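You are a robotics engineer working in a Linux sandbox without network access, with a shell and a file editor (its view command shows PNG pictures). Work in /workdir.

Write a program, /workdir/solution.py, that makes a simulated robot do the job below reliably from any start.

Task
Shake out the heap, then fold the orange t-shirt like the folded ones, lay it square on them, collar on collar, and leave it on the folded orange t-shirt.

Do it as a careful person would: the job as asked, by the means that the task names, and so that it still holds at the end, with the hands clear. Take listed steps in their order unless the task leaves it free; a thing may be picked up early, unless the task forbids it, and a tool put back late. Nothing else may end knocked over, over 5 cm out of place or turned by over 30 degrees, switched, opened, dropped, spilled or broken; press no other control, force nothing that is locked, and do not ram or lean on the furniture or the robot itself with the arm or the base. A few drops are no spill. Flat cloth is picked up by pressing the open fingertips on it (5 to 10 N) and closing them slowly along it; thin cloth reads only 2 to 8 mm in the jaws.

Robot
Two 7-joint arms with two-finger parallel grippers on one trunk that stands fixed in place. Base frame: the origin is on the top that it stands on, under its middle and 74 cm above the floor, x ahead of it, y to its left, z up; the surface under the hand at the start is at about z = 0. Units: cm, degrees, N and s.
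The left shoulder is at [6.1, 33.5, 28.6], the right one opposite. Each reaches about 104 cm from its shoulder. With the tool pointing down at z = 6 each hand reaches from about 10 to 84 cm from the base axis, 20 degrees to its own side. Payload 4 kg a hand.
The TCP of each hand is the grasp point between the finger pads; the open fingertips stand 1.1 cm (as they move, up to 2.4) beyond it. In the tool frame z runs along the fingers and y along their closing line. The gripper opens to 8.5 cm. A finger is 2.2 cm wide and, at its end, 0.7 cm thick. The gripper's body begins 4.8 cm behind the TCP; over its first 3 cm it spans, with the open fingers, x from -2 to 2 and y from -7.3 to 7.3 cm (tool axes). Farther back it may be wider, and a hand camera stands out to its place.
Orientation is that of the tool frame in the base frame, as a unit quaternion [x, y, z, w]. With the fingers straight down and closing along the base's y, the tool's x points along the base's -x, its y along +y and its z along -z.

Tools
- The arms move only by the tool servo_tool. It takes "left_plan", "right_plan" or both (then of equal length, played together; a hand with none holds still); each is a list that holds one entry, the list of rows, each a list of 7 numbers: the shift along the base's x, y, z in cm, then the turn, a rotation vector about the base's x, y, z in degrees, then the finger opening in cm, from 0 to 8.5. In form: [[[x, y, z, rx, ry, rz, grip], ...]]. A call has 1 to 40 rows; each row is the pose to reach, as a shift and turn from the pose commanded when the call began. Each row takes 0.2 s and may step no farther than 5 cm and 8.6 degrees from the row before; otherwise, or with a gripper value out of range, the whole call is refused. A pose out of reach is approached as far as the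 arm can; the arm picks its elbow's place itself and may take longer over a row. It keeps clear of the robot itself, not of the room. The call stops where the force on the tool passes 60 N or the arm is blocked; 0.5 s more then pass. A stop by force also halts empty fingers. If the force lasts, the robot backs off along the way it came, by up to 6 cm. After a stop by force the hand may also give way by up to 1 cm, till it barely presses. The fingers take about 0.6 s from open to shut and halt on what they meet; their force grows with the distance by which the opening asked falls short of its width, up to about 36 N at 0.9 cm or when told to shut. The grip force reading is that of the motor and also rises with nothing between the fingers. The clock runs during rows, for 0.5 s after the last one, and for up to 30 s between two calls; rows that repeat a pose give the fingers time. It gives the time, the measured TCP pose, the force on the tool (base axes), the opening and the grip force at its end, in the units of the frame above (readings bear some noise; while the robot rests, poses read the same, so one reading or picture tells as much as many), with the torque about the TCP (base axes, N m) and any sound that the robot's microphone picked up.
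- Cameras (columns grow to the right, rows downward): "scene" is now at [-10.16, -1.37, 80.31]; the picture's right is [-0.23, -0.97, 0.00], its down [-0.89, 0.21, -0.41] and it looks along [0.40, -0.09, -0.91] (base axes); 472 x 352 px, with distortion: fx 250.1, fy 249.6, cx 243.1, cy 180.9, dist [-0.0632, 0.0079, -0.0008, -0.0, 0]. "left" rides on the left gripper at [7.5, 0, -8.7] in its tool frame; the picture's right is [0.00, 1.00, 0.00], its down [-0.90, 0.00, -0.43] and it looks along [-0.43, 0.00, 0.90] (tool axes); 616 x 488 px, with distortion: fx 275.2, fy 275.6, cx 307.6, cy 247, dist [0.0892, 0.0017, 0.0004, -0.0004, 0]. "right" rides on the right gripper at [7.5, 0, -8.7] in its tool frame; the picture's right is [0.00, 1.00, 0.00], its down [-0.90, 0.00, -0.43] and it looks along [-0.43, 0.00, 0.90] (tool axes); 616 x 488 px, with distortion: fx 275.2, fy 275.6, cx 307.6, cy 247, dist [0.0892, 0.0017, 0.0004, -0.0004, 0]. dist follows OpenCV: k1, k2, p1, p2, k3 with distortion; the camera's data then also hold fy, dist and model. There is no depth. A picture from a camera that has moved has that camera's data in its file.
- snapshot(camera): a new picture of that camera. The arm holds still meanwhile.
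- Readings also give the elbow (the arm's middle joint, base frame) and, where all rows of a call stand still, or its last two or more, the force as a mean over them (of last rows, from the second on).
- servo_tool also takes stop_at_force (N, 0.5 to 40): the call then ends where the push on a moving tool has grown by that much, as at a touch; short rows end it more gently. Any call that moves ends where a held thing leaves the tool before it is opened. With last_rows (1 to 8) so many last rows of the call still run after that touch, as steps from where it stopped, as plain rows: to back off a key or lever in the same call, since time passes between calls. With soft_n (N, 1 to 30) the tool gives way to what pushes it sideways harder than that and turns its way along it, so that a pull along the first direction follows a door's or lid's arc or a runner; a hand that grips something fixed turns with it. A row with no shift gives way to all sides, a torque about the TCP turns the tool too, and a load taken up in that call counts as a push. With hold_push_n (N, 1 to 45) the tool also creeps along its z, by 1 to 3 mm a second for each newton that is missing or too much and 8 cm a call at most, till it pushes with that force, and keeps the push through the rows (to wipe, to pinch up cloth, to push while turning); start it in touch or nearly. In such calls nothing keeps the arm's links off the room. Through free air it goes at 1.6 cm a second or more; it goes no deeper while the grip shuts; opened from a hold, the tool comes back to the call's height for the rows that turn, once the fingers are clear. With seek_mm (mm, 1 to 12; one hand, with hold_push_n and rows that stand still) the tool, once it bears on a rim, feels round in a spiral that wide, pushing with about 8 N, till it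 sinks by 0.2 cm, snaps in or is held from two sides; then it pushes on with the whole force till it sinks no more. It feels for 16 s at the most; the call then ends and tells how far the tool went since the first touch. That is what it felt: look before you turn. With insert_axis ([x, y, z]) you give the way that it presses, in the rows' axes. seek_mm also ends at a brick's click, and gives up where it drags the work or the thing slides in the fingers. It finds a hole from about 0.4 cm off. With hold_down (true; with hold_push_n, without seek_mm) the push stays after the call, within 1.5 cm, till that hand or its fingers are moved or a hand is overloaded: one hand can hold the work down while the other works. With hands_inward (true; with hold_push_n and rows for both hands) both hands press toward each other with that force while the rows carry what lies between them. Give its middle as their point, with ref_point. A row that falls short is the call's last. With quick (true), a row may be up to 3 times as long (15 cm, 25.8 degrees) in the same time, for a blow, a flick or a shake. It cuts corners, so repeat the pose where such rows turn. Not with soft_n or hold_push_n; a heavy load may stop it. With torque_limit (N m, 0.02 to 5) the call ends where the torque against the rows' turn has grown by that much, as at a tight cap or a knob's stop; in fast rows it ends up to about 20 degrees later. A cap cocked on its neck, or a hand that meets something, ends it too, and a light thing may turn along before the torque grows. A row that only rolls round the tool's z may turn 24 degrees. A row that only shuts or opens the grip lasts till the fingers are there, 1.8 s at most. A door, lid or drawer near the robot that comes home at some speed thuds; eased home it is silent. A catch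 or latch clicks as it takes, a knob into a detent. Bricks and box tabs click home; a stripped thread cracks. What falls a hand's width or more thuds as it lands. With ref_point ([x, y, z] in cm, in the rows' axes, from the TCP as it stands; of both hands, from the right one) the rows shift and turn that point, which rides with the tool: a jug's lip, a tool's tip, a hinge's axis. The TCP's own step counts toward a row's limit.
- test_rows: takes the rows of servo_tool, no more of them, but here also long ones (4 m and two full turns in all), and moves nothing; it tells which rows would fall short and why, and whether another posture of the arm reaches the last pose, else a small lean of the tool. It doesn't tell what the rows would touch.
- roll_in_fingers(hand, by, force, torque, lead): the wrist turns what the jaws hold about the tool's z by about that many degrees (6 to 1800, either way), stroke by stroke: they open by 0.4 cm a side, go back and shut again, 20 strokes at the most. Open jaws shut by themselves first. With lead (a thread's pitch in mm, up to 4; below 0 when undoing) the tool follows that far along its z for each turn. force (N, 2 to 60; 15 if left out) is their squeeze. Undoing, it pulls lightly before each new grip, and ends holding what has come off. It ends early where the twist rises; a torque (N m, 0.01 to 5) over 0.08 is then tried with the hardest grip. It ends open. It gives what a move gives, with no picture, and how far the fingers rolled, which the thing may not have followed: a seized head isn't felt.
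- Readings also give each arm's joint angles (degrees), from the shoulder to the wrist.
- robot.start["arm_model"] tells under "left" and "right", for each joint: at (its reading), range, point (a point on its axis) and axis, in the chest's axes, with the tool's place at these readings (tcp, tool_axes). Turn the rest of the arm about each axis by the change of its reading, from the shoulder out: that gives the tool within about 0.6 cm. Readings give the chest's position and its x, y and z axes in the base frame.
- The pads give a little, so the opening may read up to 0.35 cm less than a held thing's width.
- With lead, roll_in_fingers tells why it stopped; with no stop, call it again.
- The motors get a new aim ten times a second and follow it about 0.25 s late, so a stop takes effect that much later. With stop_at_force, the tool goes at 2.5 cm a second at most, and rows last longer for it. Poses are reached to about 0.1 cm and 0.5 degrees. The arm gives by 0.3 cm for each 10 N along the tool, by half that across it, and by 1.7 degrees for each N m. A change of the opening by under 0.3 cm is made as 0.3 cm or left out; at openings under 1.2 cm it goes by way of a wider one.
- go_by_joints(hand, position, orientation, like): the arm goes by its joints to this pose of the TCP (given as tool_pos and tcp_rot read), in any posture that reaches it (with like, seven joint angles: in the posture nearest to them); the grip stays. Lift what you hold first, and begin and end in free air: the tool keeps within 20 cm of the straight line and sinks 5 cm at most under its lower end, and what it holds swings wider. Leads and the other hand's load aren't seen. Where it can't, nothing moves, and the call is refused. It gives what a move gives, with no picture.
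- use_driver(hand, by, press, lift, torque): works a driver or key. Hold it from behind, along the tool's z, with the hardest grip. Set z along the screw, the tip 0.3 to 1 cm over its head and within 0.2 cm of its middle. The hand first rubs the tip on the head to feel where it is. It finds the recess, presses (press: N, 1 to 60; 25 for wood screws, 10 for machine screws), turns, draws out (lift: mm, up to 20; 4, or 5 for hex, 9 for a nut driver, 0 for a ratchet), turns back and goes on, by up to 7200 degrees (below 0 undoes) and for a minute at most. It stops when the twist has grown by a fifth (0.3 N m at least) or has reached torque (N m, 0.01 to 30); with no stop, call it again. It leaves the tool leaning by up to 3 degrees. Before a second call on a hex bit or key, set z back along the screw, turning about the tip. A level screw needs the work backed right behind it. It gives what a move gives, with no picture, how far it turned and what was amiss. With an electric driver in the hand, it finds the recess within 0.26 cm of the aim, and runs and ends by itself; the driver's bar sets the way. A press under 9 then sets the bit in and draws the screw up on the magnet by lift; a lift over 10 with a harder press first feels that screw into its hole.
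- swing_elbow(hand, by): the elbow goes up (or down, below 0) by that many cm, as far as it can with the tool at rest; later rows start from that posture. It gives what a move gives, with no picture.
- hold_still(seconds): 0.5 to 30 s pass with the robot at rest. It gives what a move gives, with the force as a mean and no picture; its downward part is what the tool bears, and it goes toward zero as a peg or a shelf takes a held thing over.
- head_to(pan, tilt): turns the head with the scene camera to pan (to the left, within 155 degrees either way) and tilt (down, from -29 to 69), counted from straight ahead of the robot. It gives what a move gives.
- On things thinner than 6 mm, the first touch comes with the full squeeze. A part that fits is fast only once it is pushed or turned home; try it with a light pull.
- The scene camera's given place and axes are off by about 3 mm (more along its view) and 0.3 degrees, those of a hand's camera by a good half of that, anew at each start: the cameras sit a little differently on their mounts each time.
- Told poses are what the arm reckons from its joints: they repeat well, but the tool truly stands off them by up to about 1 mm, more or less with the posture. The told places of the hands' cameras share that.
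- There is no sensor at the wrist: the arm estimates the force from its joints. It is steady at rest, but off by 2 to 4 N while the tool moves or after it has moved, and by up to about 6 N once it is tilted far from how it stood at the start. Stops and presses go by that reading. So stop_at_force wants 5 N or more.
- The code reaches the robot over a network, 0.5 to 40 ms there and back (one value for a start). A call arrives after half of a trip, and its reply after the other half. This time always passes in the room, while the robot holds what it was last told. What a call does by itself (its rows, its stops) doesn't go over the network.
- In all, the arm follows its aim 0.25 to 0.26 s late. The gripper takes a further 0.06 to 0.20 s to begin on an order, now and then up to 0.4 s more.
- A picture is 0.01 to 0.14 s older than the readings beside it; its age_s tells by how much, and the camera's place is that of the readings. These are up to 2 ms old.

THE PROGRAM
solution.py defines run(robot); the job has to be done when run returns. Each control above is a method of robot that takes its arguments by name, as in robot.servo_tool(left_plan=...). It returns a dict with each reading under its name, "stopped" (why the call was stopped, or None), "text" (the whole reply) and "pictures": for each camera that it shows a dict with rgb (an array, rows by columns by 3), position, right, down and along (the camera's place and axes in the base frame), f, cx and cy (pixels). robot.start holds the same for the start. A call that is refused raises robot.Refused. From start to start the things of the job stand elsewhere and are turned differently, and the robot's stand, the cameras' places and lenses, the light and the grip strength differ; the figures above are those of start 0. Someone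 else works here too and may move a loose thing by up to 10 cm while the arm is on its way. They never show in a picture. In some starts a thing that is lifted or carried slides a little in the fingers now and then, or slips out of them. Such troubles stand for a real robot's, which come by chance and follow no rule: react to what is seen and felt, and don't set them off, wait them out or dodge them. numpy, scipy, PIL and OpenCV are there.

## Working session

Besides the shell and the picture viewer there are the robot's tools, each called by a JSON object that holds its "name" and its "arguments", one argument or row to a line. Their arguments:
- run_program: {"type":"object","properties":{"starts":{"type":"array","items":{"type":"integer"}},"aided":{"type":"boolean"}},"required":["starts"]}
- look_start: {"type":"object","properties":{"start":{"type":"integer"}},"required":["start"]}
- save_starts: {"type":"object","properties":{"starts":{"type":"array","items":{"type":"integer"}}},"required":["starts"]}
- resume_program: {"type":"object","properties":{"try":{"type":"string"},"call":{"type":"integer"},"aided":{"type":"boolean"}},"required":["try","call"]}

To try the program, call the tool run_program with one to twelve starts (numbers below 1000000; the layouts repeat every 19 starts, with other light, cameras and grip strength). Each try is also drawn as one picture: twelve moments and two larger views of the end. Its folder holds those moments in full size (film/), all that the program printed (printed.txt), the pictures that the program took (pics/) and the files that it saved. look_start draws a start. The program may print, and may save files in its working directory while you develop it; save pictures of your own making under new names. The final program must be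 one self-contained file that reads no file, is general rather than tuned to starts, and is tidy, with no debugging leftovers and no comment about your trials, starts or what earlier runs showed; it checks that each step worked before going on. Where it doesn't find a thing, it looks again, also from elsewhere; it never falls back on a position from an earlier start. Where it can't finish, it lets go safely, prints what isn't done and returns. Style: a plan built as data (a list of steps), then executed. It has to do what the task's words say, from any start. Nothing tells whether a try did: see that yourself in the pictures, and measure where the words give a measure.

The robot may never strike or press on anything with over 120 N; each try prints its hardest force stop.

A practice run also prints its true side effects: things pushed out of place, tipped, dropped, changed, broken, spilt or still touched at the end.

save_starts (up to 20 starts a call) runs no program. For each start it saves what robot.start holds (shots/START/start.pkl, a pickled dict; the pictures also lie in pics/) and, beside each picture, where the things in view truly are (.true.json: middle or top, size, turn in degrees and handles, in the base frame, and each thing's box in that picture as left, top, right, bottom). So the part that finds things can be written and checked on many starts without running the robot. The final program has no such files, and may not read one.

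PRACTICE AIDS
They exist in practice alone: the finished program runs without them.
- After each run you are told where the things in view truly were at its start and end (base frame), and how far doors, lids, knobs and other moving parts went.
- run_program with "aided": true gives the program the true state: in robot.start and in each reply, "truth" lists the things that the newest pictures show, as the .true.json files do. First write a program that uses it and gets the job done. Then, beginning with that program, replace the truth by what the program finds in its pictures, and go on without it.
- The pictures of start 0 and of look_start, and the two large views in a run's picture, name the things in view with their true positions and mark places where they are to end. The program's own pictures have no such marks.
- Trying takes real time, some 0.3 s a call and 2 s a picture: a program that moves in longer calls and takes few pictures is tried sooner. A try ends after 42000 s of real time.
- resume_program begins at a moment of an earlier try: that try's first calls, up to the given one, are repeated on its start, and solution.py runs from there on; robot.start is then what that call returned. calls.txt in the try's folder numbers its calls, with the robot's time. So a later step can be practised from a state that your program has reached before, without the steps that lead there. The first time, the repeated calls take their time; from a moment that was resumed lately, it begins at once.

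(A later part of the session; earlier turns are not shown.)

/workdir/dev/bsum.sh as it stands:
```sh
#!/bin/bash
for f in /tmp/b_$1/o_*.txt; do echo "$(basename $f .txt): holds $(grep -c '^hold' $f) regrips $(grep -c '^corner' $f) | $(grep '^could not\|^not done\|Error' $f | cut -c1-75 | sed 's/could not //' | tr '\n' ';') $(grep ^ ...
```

{"name": "run_program", "arguments": {
  "starts": [23,32],
  "aided": true
}}

```text
start 23: the program ran to its end; ended at 146 s after 99 calls; force stops 0; side effects: none; picture: runs/012_start23/film.png
truly, at the start (base frame, cm): pile top [42.6, 9.3, 3.5], turned 85.0 degrees; orange work t-shirt middle [29.0, 66.4, 4.4], its own corners (two of the hem, then the upper outer ends) [[30.5, 75.7, 0.4], [30.6, 64.9, 0.2], [18.5, 77.4, 1.2], [36.5, 71.6, 0.1]], the middle of its top edge [23.2, 56.5, 0.4], 12% lying open; folded orange t-shirt middle [42.9, 9.2, 2.9], turned 87.0 degrees; folded orange t-shirt middle [42.4, 9.3, 0.9], turned 84.0 degrees
truly, at the end (base frame, cm): pile top [42.6, 9.3, 3.5], turned 85.0 degrees; orange work t-shirt middle [45.4, 9.8, 5.2], its own corners (two of the hem, then the upper outer ends) [[31.9, 12.8, 4.1], [31.9, 16.3, 4.8], [39.5, 4.0, 5.3], [43.2, 19.6, 4.1]], the middle of its top edge [27.2, 10.3, 4.1], 26% lying open
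 -4.1, 4.3], [35.8, -50.8, -10.5]] [22.1, -26.1, 0.2] 0.47
doubled [39.37, -26.04, 0.3] [0.0, 1.0, 0.0] expected [37.7, -26.7, 0.3] 0.97 print [0.0, 0.0] [-0.02, 1.0, 0.0] 0.31 0.41
[2712s sim 123.6] 10 rows  
   l [52.5, -12.3, 14.2] F[-2.1, -0.5, 0.3] gap 4.52 q[39, 56, -13, 49, 12, 76, -50] 
   r [29.9, -12.3, 14.0] F[1.6, -2.0, 0.0] gap 4.49 q[19, 18, -27, 124, 12, 41, -54]
[2734s sim 125.0] 4 rows  
   l [52.6, -12.4, 2.7] F[-0.3, 1.3, 6.9] gap 4.56 q[40, 63, -12, 56, 12, 62, -51] 
   r [29.9, -12.2, 2.5] F[-2.2, -1.4, 13.0] gap 4.6 q[31, 34, -13, 131, 25, 17, -66]
push {'left': 6.6000000000000005, 'right': 13.0}
[2798s sim 126.7] 3 rows  
   l [52.6, -12.4, 3.0] F[-1.5, -0.8, 5.0] gap 0.62 q[40, 63, -12, 56, 12, 63, -50] 
   r [29.9, -12.2, 2.8] F[1.5, -4.1, 7.3] gap 0.51 q[31, 34, -13, 131, 25, 17, -65]
== fold it onto the pile
[2929s sim 130.9] 17 rows  
   l [57.2, 25.5, 59.2] F[-3.9, 1.1, 0.7] gap 0.55 q[-34, 23, -34, 46, -31, 95, 11] 
   r [35.1, 24.4, 59.0] F[4.7, -3.3, -1.7] gap 0.43 q[34, 24, -42, 47, 7, 69, -68]
[2931s sim ] snap scene  T [[34.9, 32.7, 18.8], [33.5, 28.3, 50.0], [41.4, 30.2, 39.1], [45.3, 29.1, 9.9]] [29.1, 26.3, 44.1] 0.08
[3072s sim 135.2] 18 rows  
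   l [57.7, 20.8, 7.5] F[-2.3, -2.9, 5.2] gap 0.55 q[-4, 45, -18, 88, 1, 47, -5] 
   r [35.2, 21.8, 7.3] F[1.2, -5.1, 2.8] gap 0.39 q[51, 50, -16, 78, 11, 43, -73]
[3074s sim ] snap scene  T [[31.9, 12.8, 4.1], [31.9, 16.9, 4.9], [39.5, 4.1, 5.4], [43.2, 19.6, 4.0]] [27.4, 10.7, 4.1] 0.25
[3190s sim 138.9] 5 rows  
   l [57.8, 24.0, 16.0] F[-1.5, -0.1, 0.2] gap 4.06 q[-8, 38, -18, 83, 0, 59, -3] 
   r [35.2, 24.9, 16.1] F[-0.3, -1.8, -0.5] gap 4.02 q[52, 47, -17, 66, 9, 58, -72]
== check it
[3198s sim 142.1] 9 rows  
   l [42.0, 41.9, 41.9] F[-1.2, 0.4, -1.4] gap 8.5 q[-29, -7, -7, 97, -9, 70, 5] 
   r [42.0, -41.9, 42.0] F[-1.0, -2.0, -2.2] gap 8.5 q[3, -8, 19, 97, -4, 70, -1]
[3206s sim 145.9] joints  
   l [42.0, 41.9, 41.9] F[-1.3, 0.4, -1.6] gap 8.5 q[-29, -7, -7, 97, -9, 70, 5] 
   r [37.4, 6.8, 48.0] F[0.5, -0.9, 0.3] gap 8.5 q[45, 24, -21, 46, 16, 103, -34]
[3210s sim ] snap right  T [[31.9, 12.8, 4.1], [31.9, 16.3, 4.8], [39.5, 4.0, 5.3], [43.2, 19.6, 4.1]] [27.2, 10.3, 4.1] 0.26
[3210s sim ] snap scene  T [[31.9, 12.8, 4.1], [31.9, 16.3, 4.8], [39.5, 4.0, 5.3], [43.2, 19.6, 4.1]] [27.2, 10.3, 4.1] 0.26
check [-0.49, -0.28] [0.02, 1.0, 0.0] [0.07, 1.0, 0.0] 0.29 1.78 [np.float64(0.0), np.float64(0.0), np.float64(0.0), np.float64(0.0)]
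the shirt lies folded on the pile

start 32: the program ran to its end; ended at 696 s after 582 calls; force stops 0; side effects: none; picture: runs/012_start32/film.png
truly, at the start (base frame, cm): pile top [43.8, -2.8, 3.5], turned 83.0 degrees; orange work t-shirt middle [27.7, 61.7, 4.4], its own corners (two of the hem, then the upper outer ends) [[29.3, 71.0, 0.4], [29.3, 60.2, 0.2], [17.3, 72.8, 1.2], [35.2, 66.8, 0.1]], the middle of its top edge [21.8, 51.9, 0.4], 12% lying open; folded orange t-shirt middle [44.1, -2.9, 2.9], turned 84.0 degrees; folded orange t-shirt middle [43.7, -2.8, 0.9], turned 81.0 degrees
truly, at the end (base frame, cm): pile top [43.8, -2.8, 3.5], turned 83.0 degrees; orange work t-shirt middle [38.2, 40.8, 5.2], its own corners (two of the hem, then the upper outer ends) [[44.0, 36.9, 0.1], [47.7, 36.6, 0.6], [46.1, 43.9, 2.2], [29.1, 37.9, 0.1]], the middle of its top edge [42.7, 40.5, 2.0], 11% lying open
.4, 64.8, 0.6], [20.6, 72.6, 1.2], [17.9, 5.5, 2.2]] [31.5, 39.1, 0.6] 0.74
middle right [36.1, 19.64, 0.0] 0.82
[16017s sim 674.2] 5 rows  
   l [36.4, 61.7, 2.4] F[-2.7, -1.5, 11.5] gap 4.53 q[-23, 42, 29, 113, -36, 34, -13] 
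   r [36.2, 19.8, 2.4] F[-2.8, 1.5, 6.6] gap 4.55 q[52, 58, -17, 69, 18, 56, 18]
push {'left': 11.3, 'right': 5.699999999999999}
[16065s sim 676.0] 3 rows  
   l [36.5, 61.8, 2.7] F[-1.4, 0.4, 8.1] gap 0.39 q[-24, 42, 29, 113, -36, 34, -12] 
   r [36.1, 19.7, 2.7] F[-2.4, 2.9, 4.2] gap 0.39 q[52, 58, -17, 68, 18, 56, 18]
== lay it down doubled
TEST left hand would fall short: row 8 (row 8: joint 6 at its end (1 is at the shoulder); short by 1.9 cm and 1.0 degrees; no clear posture reaches the last pose from here; it does with the tool turned by [-1.0, -13.0, 7.0] degrees about the base axes)
right hand would fall short: row 24 (row 24: joint 6 at its end (1 is at the shoulder); short by 2.2 cm and 1.0 degrees; another posture of the arm reac
[16158s sim 679.8] 39 rows  
   l [32.4, 62.1, 45.4] F[-0.3, -1.1, 0.8] gap 0.39 q[-70, 25, -26, 53, -3, 118, -47] 
   r [32.2, 19.2, 47.0] F[-3.1, 1.0, -3.4] gap 0.39 q[46, 28, -27, 45, 5, 89, 23]
could not lay it down doubled: a hand did not get to its place
[16210s sim 682.2] 5 rows  
   l [32.4, 62.1, 45.4] F[-0.5, -0.8, 0.4] gap 0.39 q[-70, 25, -26, 53, -3, 117, -47] 
   r [32.2, 19.2, 46.8] F[-3.2, 0.8, -2.7] gap 8.51 q[46, 28, -27, 45, 5, 89, 23]
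[16278s sim 685.5] joints  
   l [32.4, 62.1, 45.4] F[-0.2, -0.9, 0.5] gap 0.39 q[-70, 25, -26, 53, -3, 117, -47] 
   r [38.2, -47.0, 45.1] F[-2.2, 2.0, 1.8] gap 8.51 q[-12, -2, 14, 83, -2, 89, 15]
[16291s sim 686.3] 1 rows  
   l [32.4, 62.1, 45.4] F[-0.2, -0.8, 0.5] gap 0.39 q[-70, 25, -26, 53, -3, 117, -47] 
   r [38.3, -46.9, 45.1] F[-2.6, 1.6, 1.6] gap 8.51 q[-12, -2, 14, 83, -2, 89, 15]
[16360s sim 689.7] joints  
   l [42.0, 62.1, 45.0] F[-1.7, 0.1, -1.0] gap 0.39 q[-27, 12, 27, 70, -19, 89, 6] 
   r [38.3, -46.9, 45.1] F[-2.6, 1.6, 1.6] gap 8.51 q[-12, -2, 14, 83, -2, 89, 15]
[16444s sim 693.3] 15 rows  
   l [40.0, 40.2, 14.0] F[-2.3, 0.0, 1.7] gap 0.37 q[-10, 19, 3, 119, -2, 42, 3] 
   r [38.3, -46.9, 45.1] F[-2.5, 1.4, 1.7] gap 8.51 q[-12, -2, 14, 83, -2, 89, 15]
[16514s sim 696.2] 8 rows  
   l [40.0, 40.3, 34.0] F[-1.3, -0.6, 0.8] gap 8.51 q[-9, 5, 4, 95, 0, 80, 2] 
   r [38.3, -46.9, 45.1] F[-2.5, 1.4, 1.7] gap 8.51 q[-12, -2, 14, 83, -2, 89, 15]
not done: lay it down doubled; take it along one side; fold it onto the pile; check it
```

```bash
cd /workdir; dev/bsum.sh a; grep -n '^==\|could not\|^hold\|TEST\|^middle\|^doubled\|^corner' runs/012_start32/printed.txt | cut -c1-330
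```

```text
o_0_3: holds 9 regrips 4 | take it by both sleeves: the shirt slipped out of the fingers; RESULT along -16.1..17.9  across -12.6..14.3  top 5.9 neck -14.0,-2.4,3.8 t 233 active 181
o_10_3: holds 3 regrips 1 |  RESULT along -16.4..17.1  across -12.8..14.0  top 5.9 neck -15.5,-1.7,3.6 t 136 active 84
o_11_2: holds 3 regrips 1 |  RESULT along -16.3..18.0  across -11.9..14.4  top 6.0 neck -14.2,-2.5,3.8 t 124 active 77
o_12_1: holds 4 regrips 0 | take it by both sleeves: the shirt slipped out of the fingers;take it by both sleeves: the shirt slipped out of the fingers;take it by both sleeves: the hanging shirt could not be gripped;take it by both sleeves: the hanging shirt could not be gripped;take it by both sleeves: the hanging shirt could not be gripped;take it by both sleeves: the hanging shirt could not be gripped;not done: take it by both sleeves; shake it out; lay it open; take it by it; RESULT along -14.8..-0.8  across 33.7..49.4  top 6.1 neck -5.6,40.2,1.8 t 199 active 174
o_15_1: holds 3 regrips 1 |  RESULT along -16.0..18.3  across -13.4..13.9  top 5.9 neck -13.9,-2.2,3.8 t 126 active 76
o_16_1: holds 3 regrips 1 |  RESULT along -16.5..17.5  across -12.5..14.4  top 6.1 neck -15.1,-0.2,3.8 t 138 active 85
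o_17_2: holds 3 regrips 1 |  RESULT along -17.2..18.4  across -12.2..14.2  top 5.8 neck -14.6,-3.1,3.8 t 126 active 76
o_18_3: holds 3 regrips 1 |  RESULT along -15.9..19.5  across -13.8..14.5  top 5.6 neck -13.0,-5.5,3.8 t 124 active 76
o_1_1: holds 9 regrips 3 | lay it open: the shirt slipped out of the fingers;lay it open: the shirt slipped out of the fingers; RESULT along -15.9..18.5  across -12.9..13.6  top 5.8 neck -13.9,-1.0,3.8 t 254 active 203
o_2_2: holds 7 regrips 3 | lay it open: the shirt slipped out of the fingers;lay it open: the shirt slipped out of the fingers; RESULT along -16.6..17.9  across -13.8..14.0  top 5.7 neck -14.8,-1.2,3.8 t 226 active 174
o_3_2: holds 3 regrips 1 |  RESULT along -16.4..17.5  across -12.2..14.4  top 5.8 neck -14.7,-2.3,3.8 t 129 active 79
o_5_1: holds 3 regrips 1 |  RESULT along -16.2..18.0  across -12.3..14.4  top 5.9 neck -13.8,-2.2,3.8 t 127 active 77
o_6_2: holds 11 regrips 3 | take it by both sleeves: the shirt slipped out of the fingers;take it by both sleeves: the shirt slipped out of the fingers;take it by both sleeves: the shirt slipped out of the fingers;lay it open: the shirt slipped out of the fingers;take it along one side: the shirt does not lie doubled;take it by both sleeves: the shirt slipped out of the fingers;not done: take it by both sleeves; shake it out; lay it open; take it by it; RESULT along -15.4..6.7  across 35.0..53.9  top 5.6 neck -7.7,43.4,2.0 t 334 active 284
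o_7_1: holds 6 regrips 2 | lay it open: the shirt slipped out of the fingers;take it by both sleeves: the shirt slipped out of the fingers;take it by both sleeves: the shirt slipped out of the fingers; RESULT along -16.0..17.5  across -12.4..13.8  top 6.0 neck -14.2,-0.7,3.8 t 221 active 170
o_8_3: holds 3 regrips 1 | take it by both sleeves: the shirt slipped out of the fingers; RESULT along -15.6..17.6  across -12.8..13.7  top 5.8 neck -13.3,-3.0,3.9 t 135 active 81
o_9_2: holds 4 regrips 1 |  RESULT along -16.2..17.3  across -12.8..14.0  top 6.0 neck -14.8,-1.4,3.8 t 149 active 97
1:== free the hands
8:== find the pile
16:== take the shirt by its edge
37:== take it by both sleeves
85:hold {'left': array([35.  ,  4.25]), 'right': array([-21. , -45.5])} 0.86
93:corner [44.25, 23.29, 0.0] expected [47.0, 22.79, 0.0] [0.9, -0.44, 0.0]
113:hold {'left': array([32.5,  8. ]), 'right': array([-34.,   5.])} 0.9
114:== shake it out
119:== lay it open
123:== take it by its middle
135:middle left [35.15, 60.77, 0.0] 0.89
137:middle right [36.1, 18.4, 0.0] 0.78
145:== lay it down doubled
146:TEST left hand would fall short: row 8 (row 8: joint 6 at its end (1 is at the shoulder); short by 1.7 cm and 1.0 degrees; another posture of the arm reaches the last pose)
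151:could not lay it down doubled: a hand did not get to its place
152:== free the hands
165:== find the pile
166:== take the shirt by its edge
167:== take it by both sleeves
202:hold {'left': array([ 0.  , 14.75]), 'right': array([  0., -50.])} 0.57
233:hold {'left': array([-22.5, -50. ]), 'right': array([40.  , -1.75])} 0.8
241:corner [41.25, 53.63, 0.0] expected [47.0, 57.63, 0.0] [0.88, 0.48, 0.0]
271:hold {'left': array([ 28.5, -44. ]), 'right': array([23.75, 10.25])} 0.83
279:corner [61.0, 32.41, 0.0] expected [47.0, 18.66, 0.0] [0.96, -0.27, 0.0]
308:hold {'left': array([ 21. , -45.5]), 'right': array([-37.,  -4.])} 0.78
316:corner [43.5, 56.95, 0.0] expected [47.0, 59.7, 0.0] [0.86, 0.51, 0.0]
346:hold {'left': array([34.5 ,  4.75]), 'right': array([-34.,   8.])} 0.89
347:== shake it out
352:== lay it open
356:== take it by its middle
368:middle left [36.97, 62.44, 0.0] 0.88
370:middle right [37.49, 19.65, 0.0] 0.85
378:== lay it down doubled
379:TEST left hand would fall short: row 8 (row 8: joint 6 at its end (1 is at the shoulder); short by 1.1 cm and 2.0 degrees; no clear posture reaches the last pose from here; it does with the tool turned by [10.0, -11.0, 3.0] degrees about the base axes)
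384:could not lay it down doubled: a hand did not get to its place
385:== free the hands
398:== find the pile
399:== take the shirt by its edge
400:== take it by both sleeves
430:hold {'left': array([ 26.5 , -21.25]), 'right': array([-35.5,   3.5])} 0.87
461:hold {'left': array([ 22.5 , -46.25]), 'right': array([-35.5,   5. ])} 0.91
469:corner [48.0, 55.43, 0.0] expected [47.0, 56.43, 0.0] [0.9, 0.44, 0.0]
489:hold {'left': array([37.,  5.]), 'right': array([-34.  ,   5.75])} 0.92
490:== shake it out
495:== lay it open
499:== take it by its middle
511:middle left [35.19, 60.27, 0.0] 0.89
513:middle right [32.6, 19.11, 0.0] 0.62
521:== lay it down doubled
522:TEST left hand would fall short: row 9 (row 9: joint 6 at its end (1 is at the shoulder); short by 4.9 cm and 2.0 degrees; no clear posture reaches the last pose from here; it does with the tool turned by [-1.0, -13.0, 7.0] degrees about the base axes)
527:could not lay it down doubled: a hand did not get to its place
528:== free the hands
541:== find the pile
542:== take the shirt by its edge
543:== take it by both sleeves
573:hold {'left': array([ 27.25, -18.25]), 'right': array([-35.5 ,   4.25])} 0.89
604:hold {'left': array([ 21.  , -47.75]), 'right': array([-38.5,   2. ])} 0.83
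612:corner [45.25, 55.39, 0.0] expected [47.0, 57.89, 0.0] [0.89, 0.46, 0.0]
637:hold {'left': array([35.5,  5. ]), 'right': array([-35.5 ,   5.75])} 0.91
638:== shake it out
643:== lay it open
647:== take it by its middle
659:middle left [35.17, 61.77, 0.0] 0.89
661:middle right [32.68, 18.9, 0.0] 0.81
669:== lay it down doubled
670:TEST left hand would fall short: row 8 (row 8: joint 6 at its end (1 is at the shoulder); short by 1.9 cm and 1.0 degrees; no clear posture reaches the last pose from here; it does with the tool turned by [-1.0, -13.0, 7.0] degrees about the base axes)
675:could not lay it down doubled: a hand did not get to its place
676:== free the hands
689:== find the pile
690:== take the shirt by its edge
691:== take it by both sleeves
721:hold {'left': array([ 27.  , -20.75]), 'right': array([-35.5,   3.5])} 0.88
752:hold {'left': array([ 24. , -48.5]), 'right': array([-37.  ,   2.75])} 0.87
760:corner [49.75, 53.93, 0.0] expected [47.0, 55.68, 0.0] [0.89, 0.45, 0.0]
780:hold {'left': array([35.5 ,  5.75]), 'right': array([-34.75,   5.75])} 0.93
781:== shake it out
786:== lay it open
790:== take it by its middle
802:middle left [36.74, 60.69, 0.0] 0.88
804:middle right [32.82, 18.4, 0.0] 0.73
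812:== lay it down doubled
813:TEST left hand would fall short: row 9 (row 9: joint 6 at its end (1 is at the shoulder); short by 4.8 cm and 3.0 degrees; no clear posture reaches the last pose from here; it does with the tool turned by [-1.0, -13.0, 7.0] degrees about the base axes)
818:could not lay it down doubled: a hand did not get to its place
819:== free the hands
832:== find the pile
833:== take the shirt by its edge
834:== take it by both sleeves
864:hold {'left': array([ 26.5 , -22.75]), 'right': array([-34.75,  -0.25])} 0.53
895:hold {'left': array([-21.75, -49.25]), 'right': array([37.  , -1.75])} 0.81
903:corner [42.25, 54.4, 0.0] expected [47.0, 56.65, 0.0] [0.88, 0.47, 0.0]
933:hold {'left': array([ 25.5 , -44.75]), 'right': array([23.75,  8.  ])} 0.84
941:corner [62.25, 33.7, 0.0] expected [47.0, 19.7, 0.0] [0.97, -0.23, 0.0]
974:hold {'left': array([ 20.25, -44.75]), 'right': array([-36.  ,  -4.25])} 0.77
982:corner [43.5, 57.42, 0.0] expected [47.0, 59.67, 0.0] [0.86, 0.51, 0.0]
1012:hold {'left': array([34.75,  5.  ]), 'right': array([-35.25,   6.25])} 0.9
1013:== shake it out
1018:== lay it open
1022:== take it by its middle
1034:middle left [36.43, 61.74, 0.0] 0.87
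1036:middle right [36.1, 19.64, 0.0] 0.82
1044:== lay it down doubled
1045:TEST left hand would fall short: row 8 (row 8: joint 6 at its end (1 is at the shoulder); short by 1.9 cm and 1.0 degrees; no clear posture reaches the last pose from here; it does with the tool turned by [-1.0, -13.0, 7.0] degrees about the base axes)
1050:could not lay it down doubled: a hand did not get to its place
```

View /workdir/runs/012_start23/film.png

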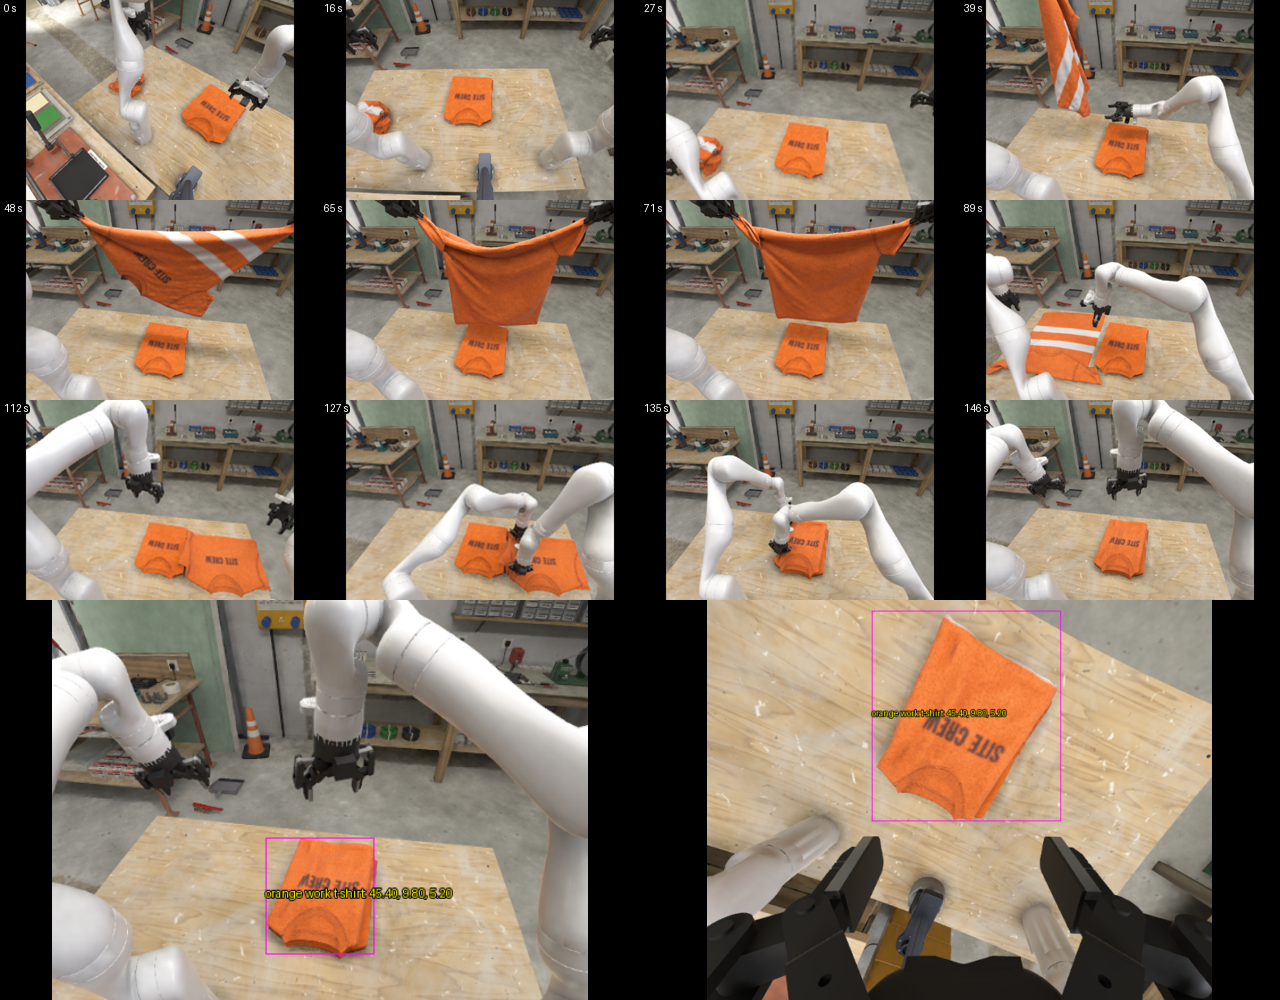

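```bash
cd /workdir; python3 dev/meas.py 012_start23; cat dev/k1.py; grep -n "short" /tmp/b_a/o_*.txt | cut -c1-170 | head -50; sed -n 75,85p runs/012_start32/calls.txt | cut -c1-250
```

```text
012_start23 along -17.2..18.4 across -13.9..14.4 | far [18.3 18.2 18.2] left [14.1 13.8 13.2] right [-13.6 -13.2 -13.9]
  before along -17.2..17.8 across -14.2..14.0 | far [17.8 17.8 17.4] left [14.  13.7 13.4] right [-13.9 -13.6 -14.2]
{'name': 'folded orange t-shirt', 'centre': [42.9, 9.2, 2.9], 'size': [28.6, 37.2, 2.0], 'yaw': 87.0, 'tilt': 0, 'foot_top_z': [2.0, 3.9], 'box': [262, 181, 359, 273]}
"""kinematics only: python3 dev/k1.py STARTS : clearance between the arms and joint extremes in each step"""
import sys;sys.path.insert(0,'/workdir/dev')
from sim import *
import sol
sol.Arms.log=lambda *a:None;sol.note=lambda *a:None
class K(Sim):
    def picture(s,c):return dict(s.d0['pictures'][c])
    def cover(s):return 0
    def play(s,traj,grips,dur):
        for i in range(1,len(dur)+1):
            for h in traj:
                s.q[h]=np.array(traj[h][i]);s.P[h],s.R[h]=s.arm[h].fk(s.q[h])[:2]
                if grips:s.g[h]=max(.4,grips[h][i-1])
            A={h:s.links(h)+s.caps(h)[4:] for h in HANDS};pts=lambda k:(np.vstack([np.linspace(a,b,9) for a,b,r in k]),np.repeat([r for a,b,r in k],9))
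            (a,ra),(b,rb)=pts(A['left']),pts(A['right']);d=(np.linalg.norm(a[:,None]-b[None],axis=2)-ra[:,None]-rb[None]).min()
            s.rec.append((d,dur[i-1] if grips else 0,*abs(s.q['left']),*abs(s.q['right'])))
        s.t+=sum(dur)+.5
    def wait(s,t):s.t+=t
def go(k,only=None):
    s=K(k%19,heap=False);s.pile=s.pile+[0,k//19*10-20*(k//38)*1.5,0];s.rec=[];j=sol.Job(s);a=j.arms
    sol.match=lambda p,pat,guess,*x,**kw:(guess,1.)
    j.pile=sol.Frame(s.pile+[0,0,3.7]-s.pax*-.85,s.pay,-s.pax)
    for h in HANDS:a.unwind(h,a.overhead(h,np.array([44,48.0*sol.SIDE[h],0]),55))
    a.carry(j.pair(*sol.SHOW,64,1.2));j.hold={'left':np.array([33,4.]),'right':np.array([-34,4.])}
    j.track_pile=lambda *x:None;sol.match_print=lambda p,g,*x:(g,1.);sol.overhang=lambda *x:0
    if hasattr(j,'stripe_ends'):j.stripe_ends=lambda h,place:sol.level(j.shirt.at(*place))
    out=f'{k:2d}'
    for n in('lay_open','take_middle','lay_doubled','take_side','lay_on_pile','check'):
        s.rec=[];s.notes=[]
        try:getattr(j,n)()
        except sol.Setback as e:out+=' FAIL'
        r=np.array(s.rec);m=r.max(0)
        if not only or n in only:out+=f' |{n[-5:]} c{r[:,0].min():4.1f} t{m[1]:.1f} q3 {m[4]:3.0f},{m[11]:3.0f} q7 {m[8]:3.0f},{m[15]:3.0f}'+(' S'+s.notes[0][:60] if s.notes else '')
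    print(out,flush=True)
if __name__=='__main__':
    for k in eval(sys.argv[1]):go(k,sys.argv[2:])
75 93.9 s go_by_joints
76 97.7 s go_by_joints
77 97.8 s snapshot
78 97.8 s snapshot
79 97.9 s snapshot
80 98.0 s test_rows
81 99.7 s servo_tool
82 99.8 s test_rows
83 101.4 s servo_tool
84 101.4 s test_rows
85 105.9 s servo_tool
```

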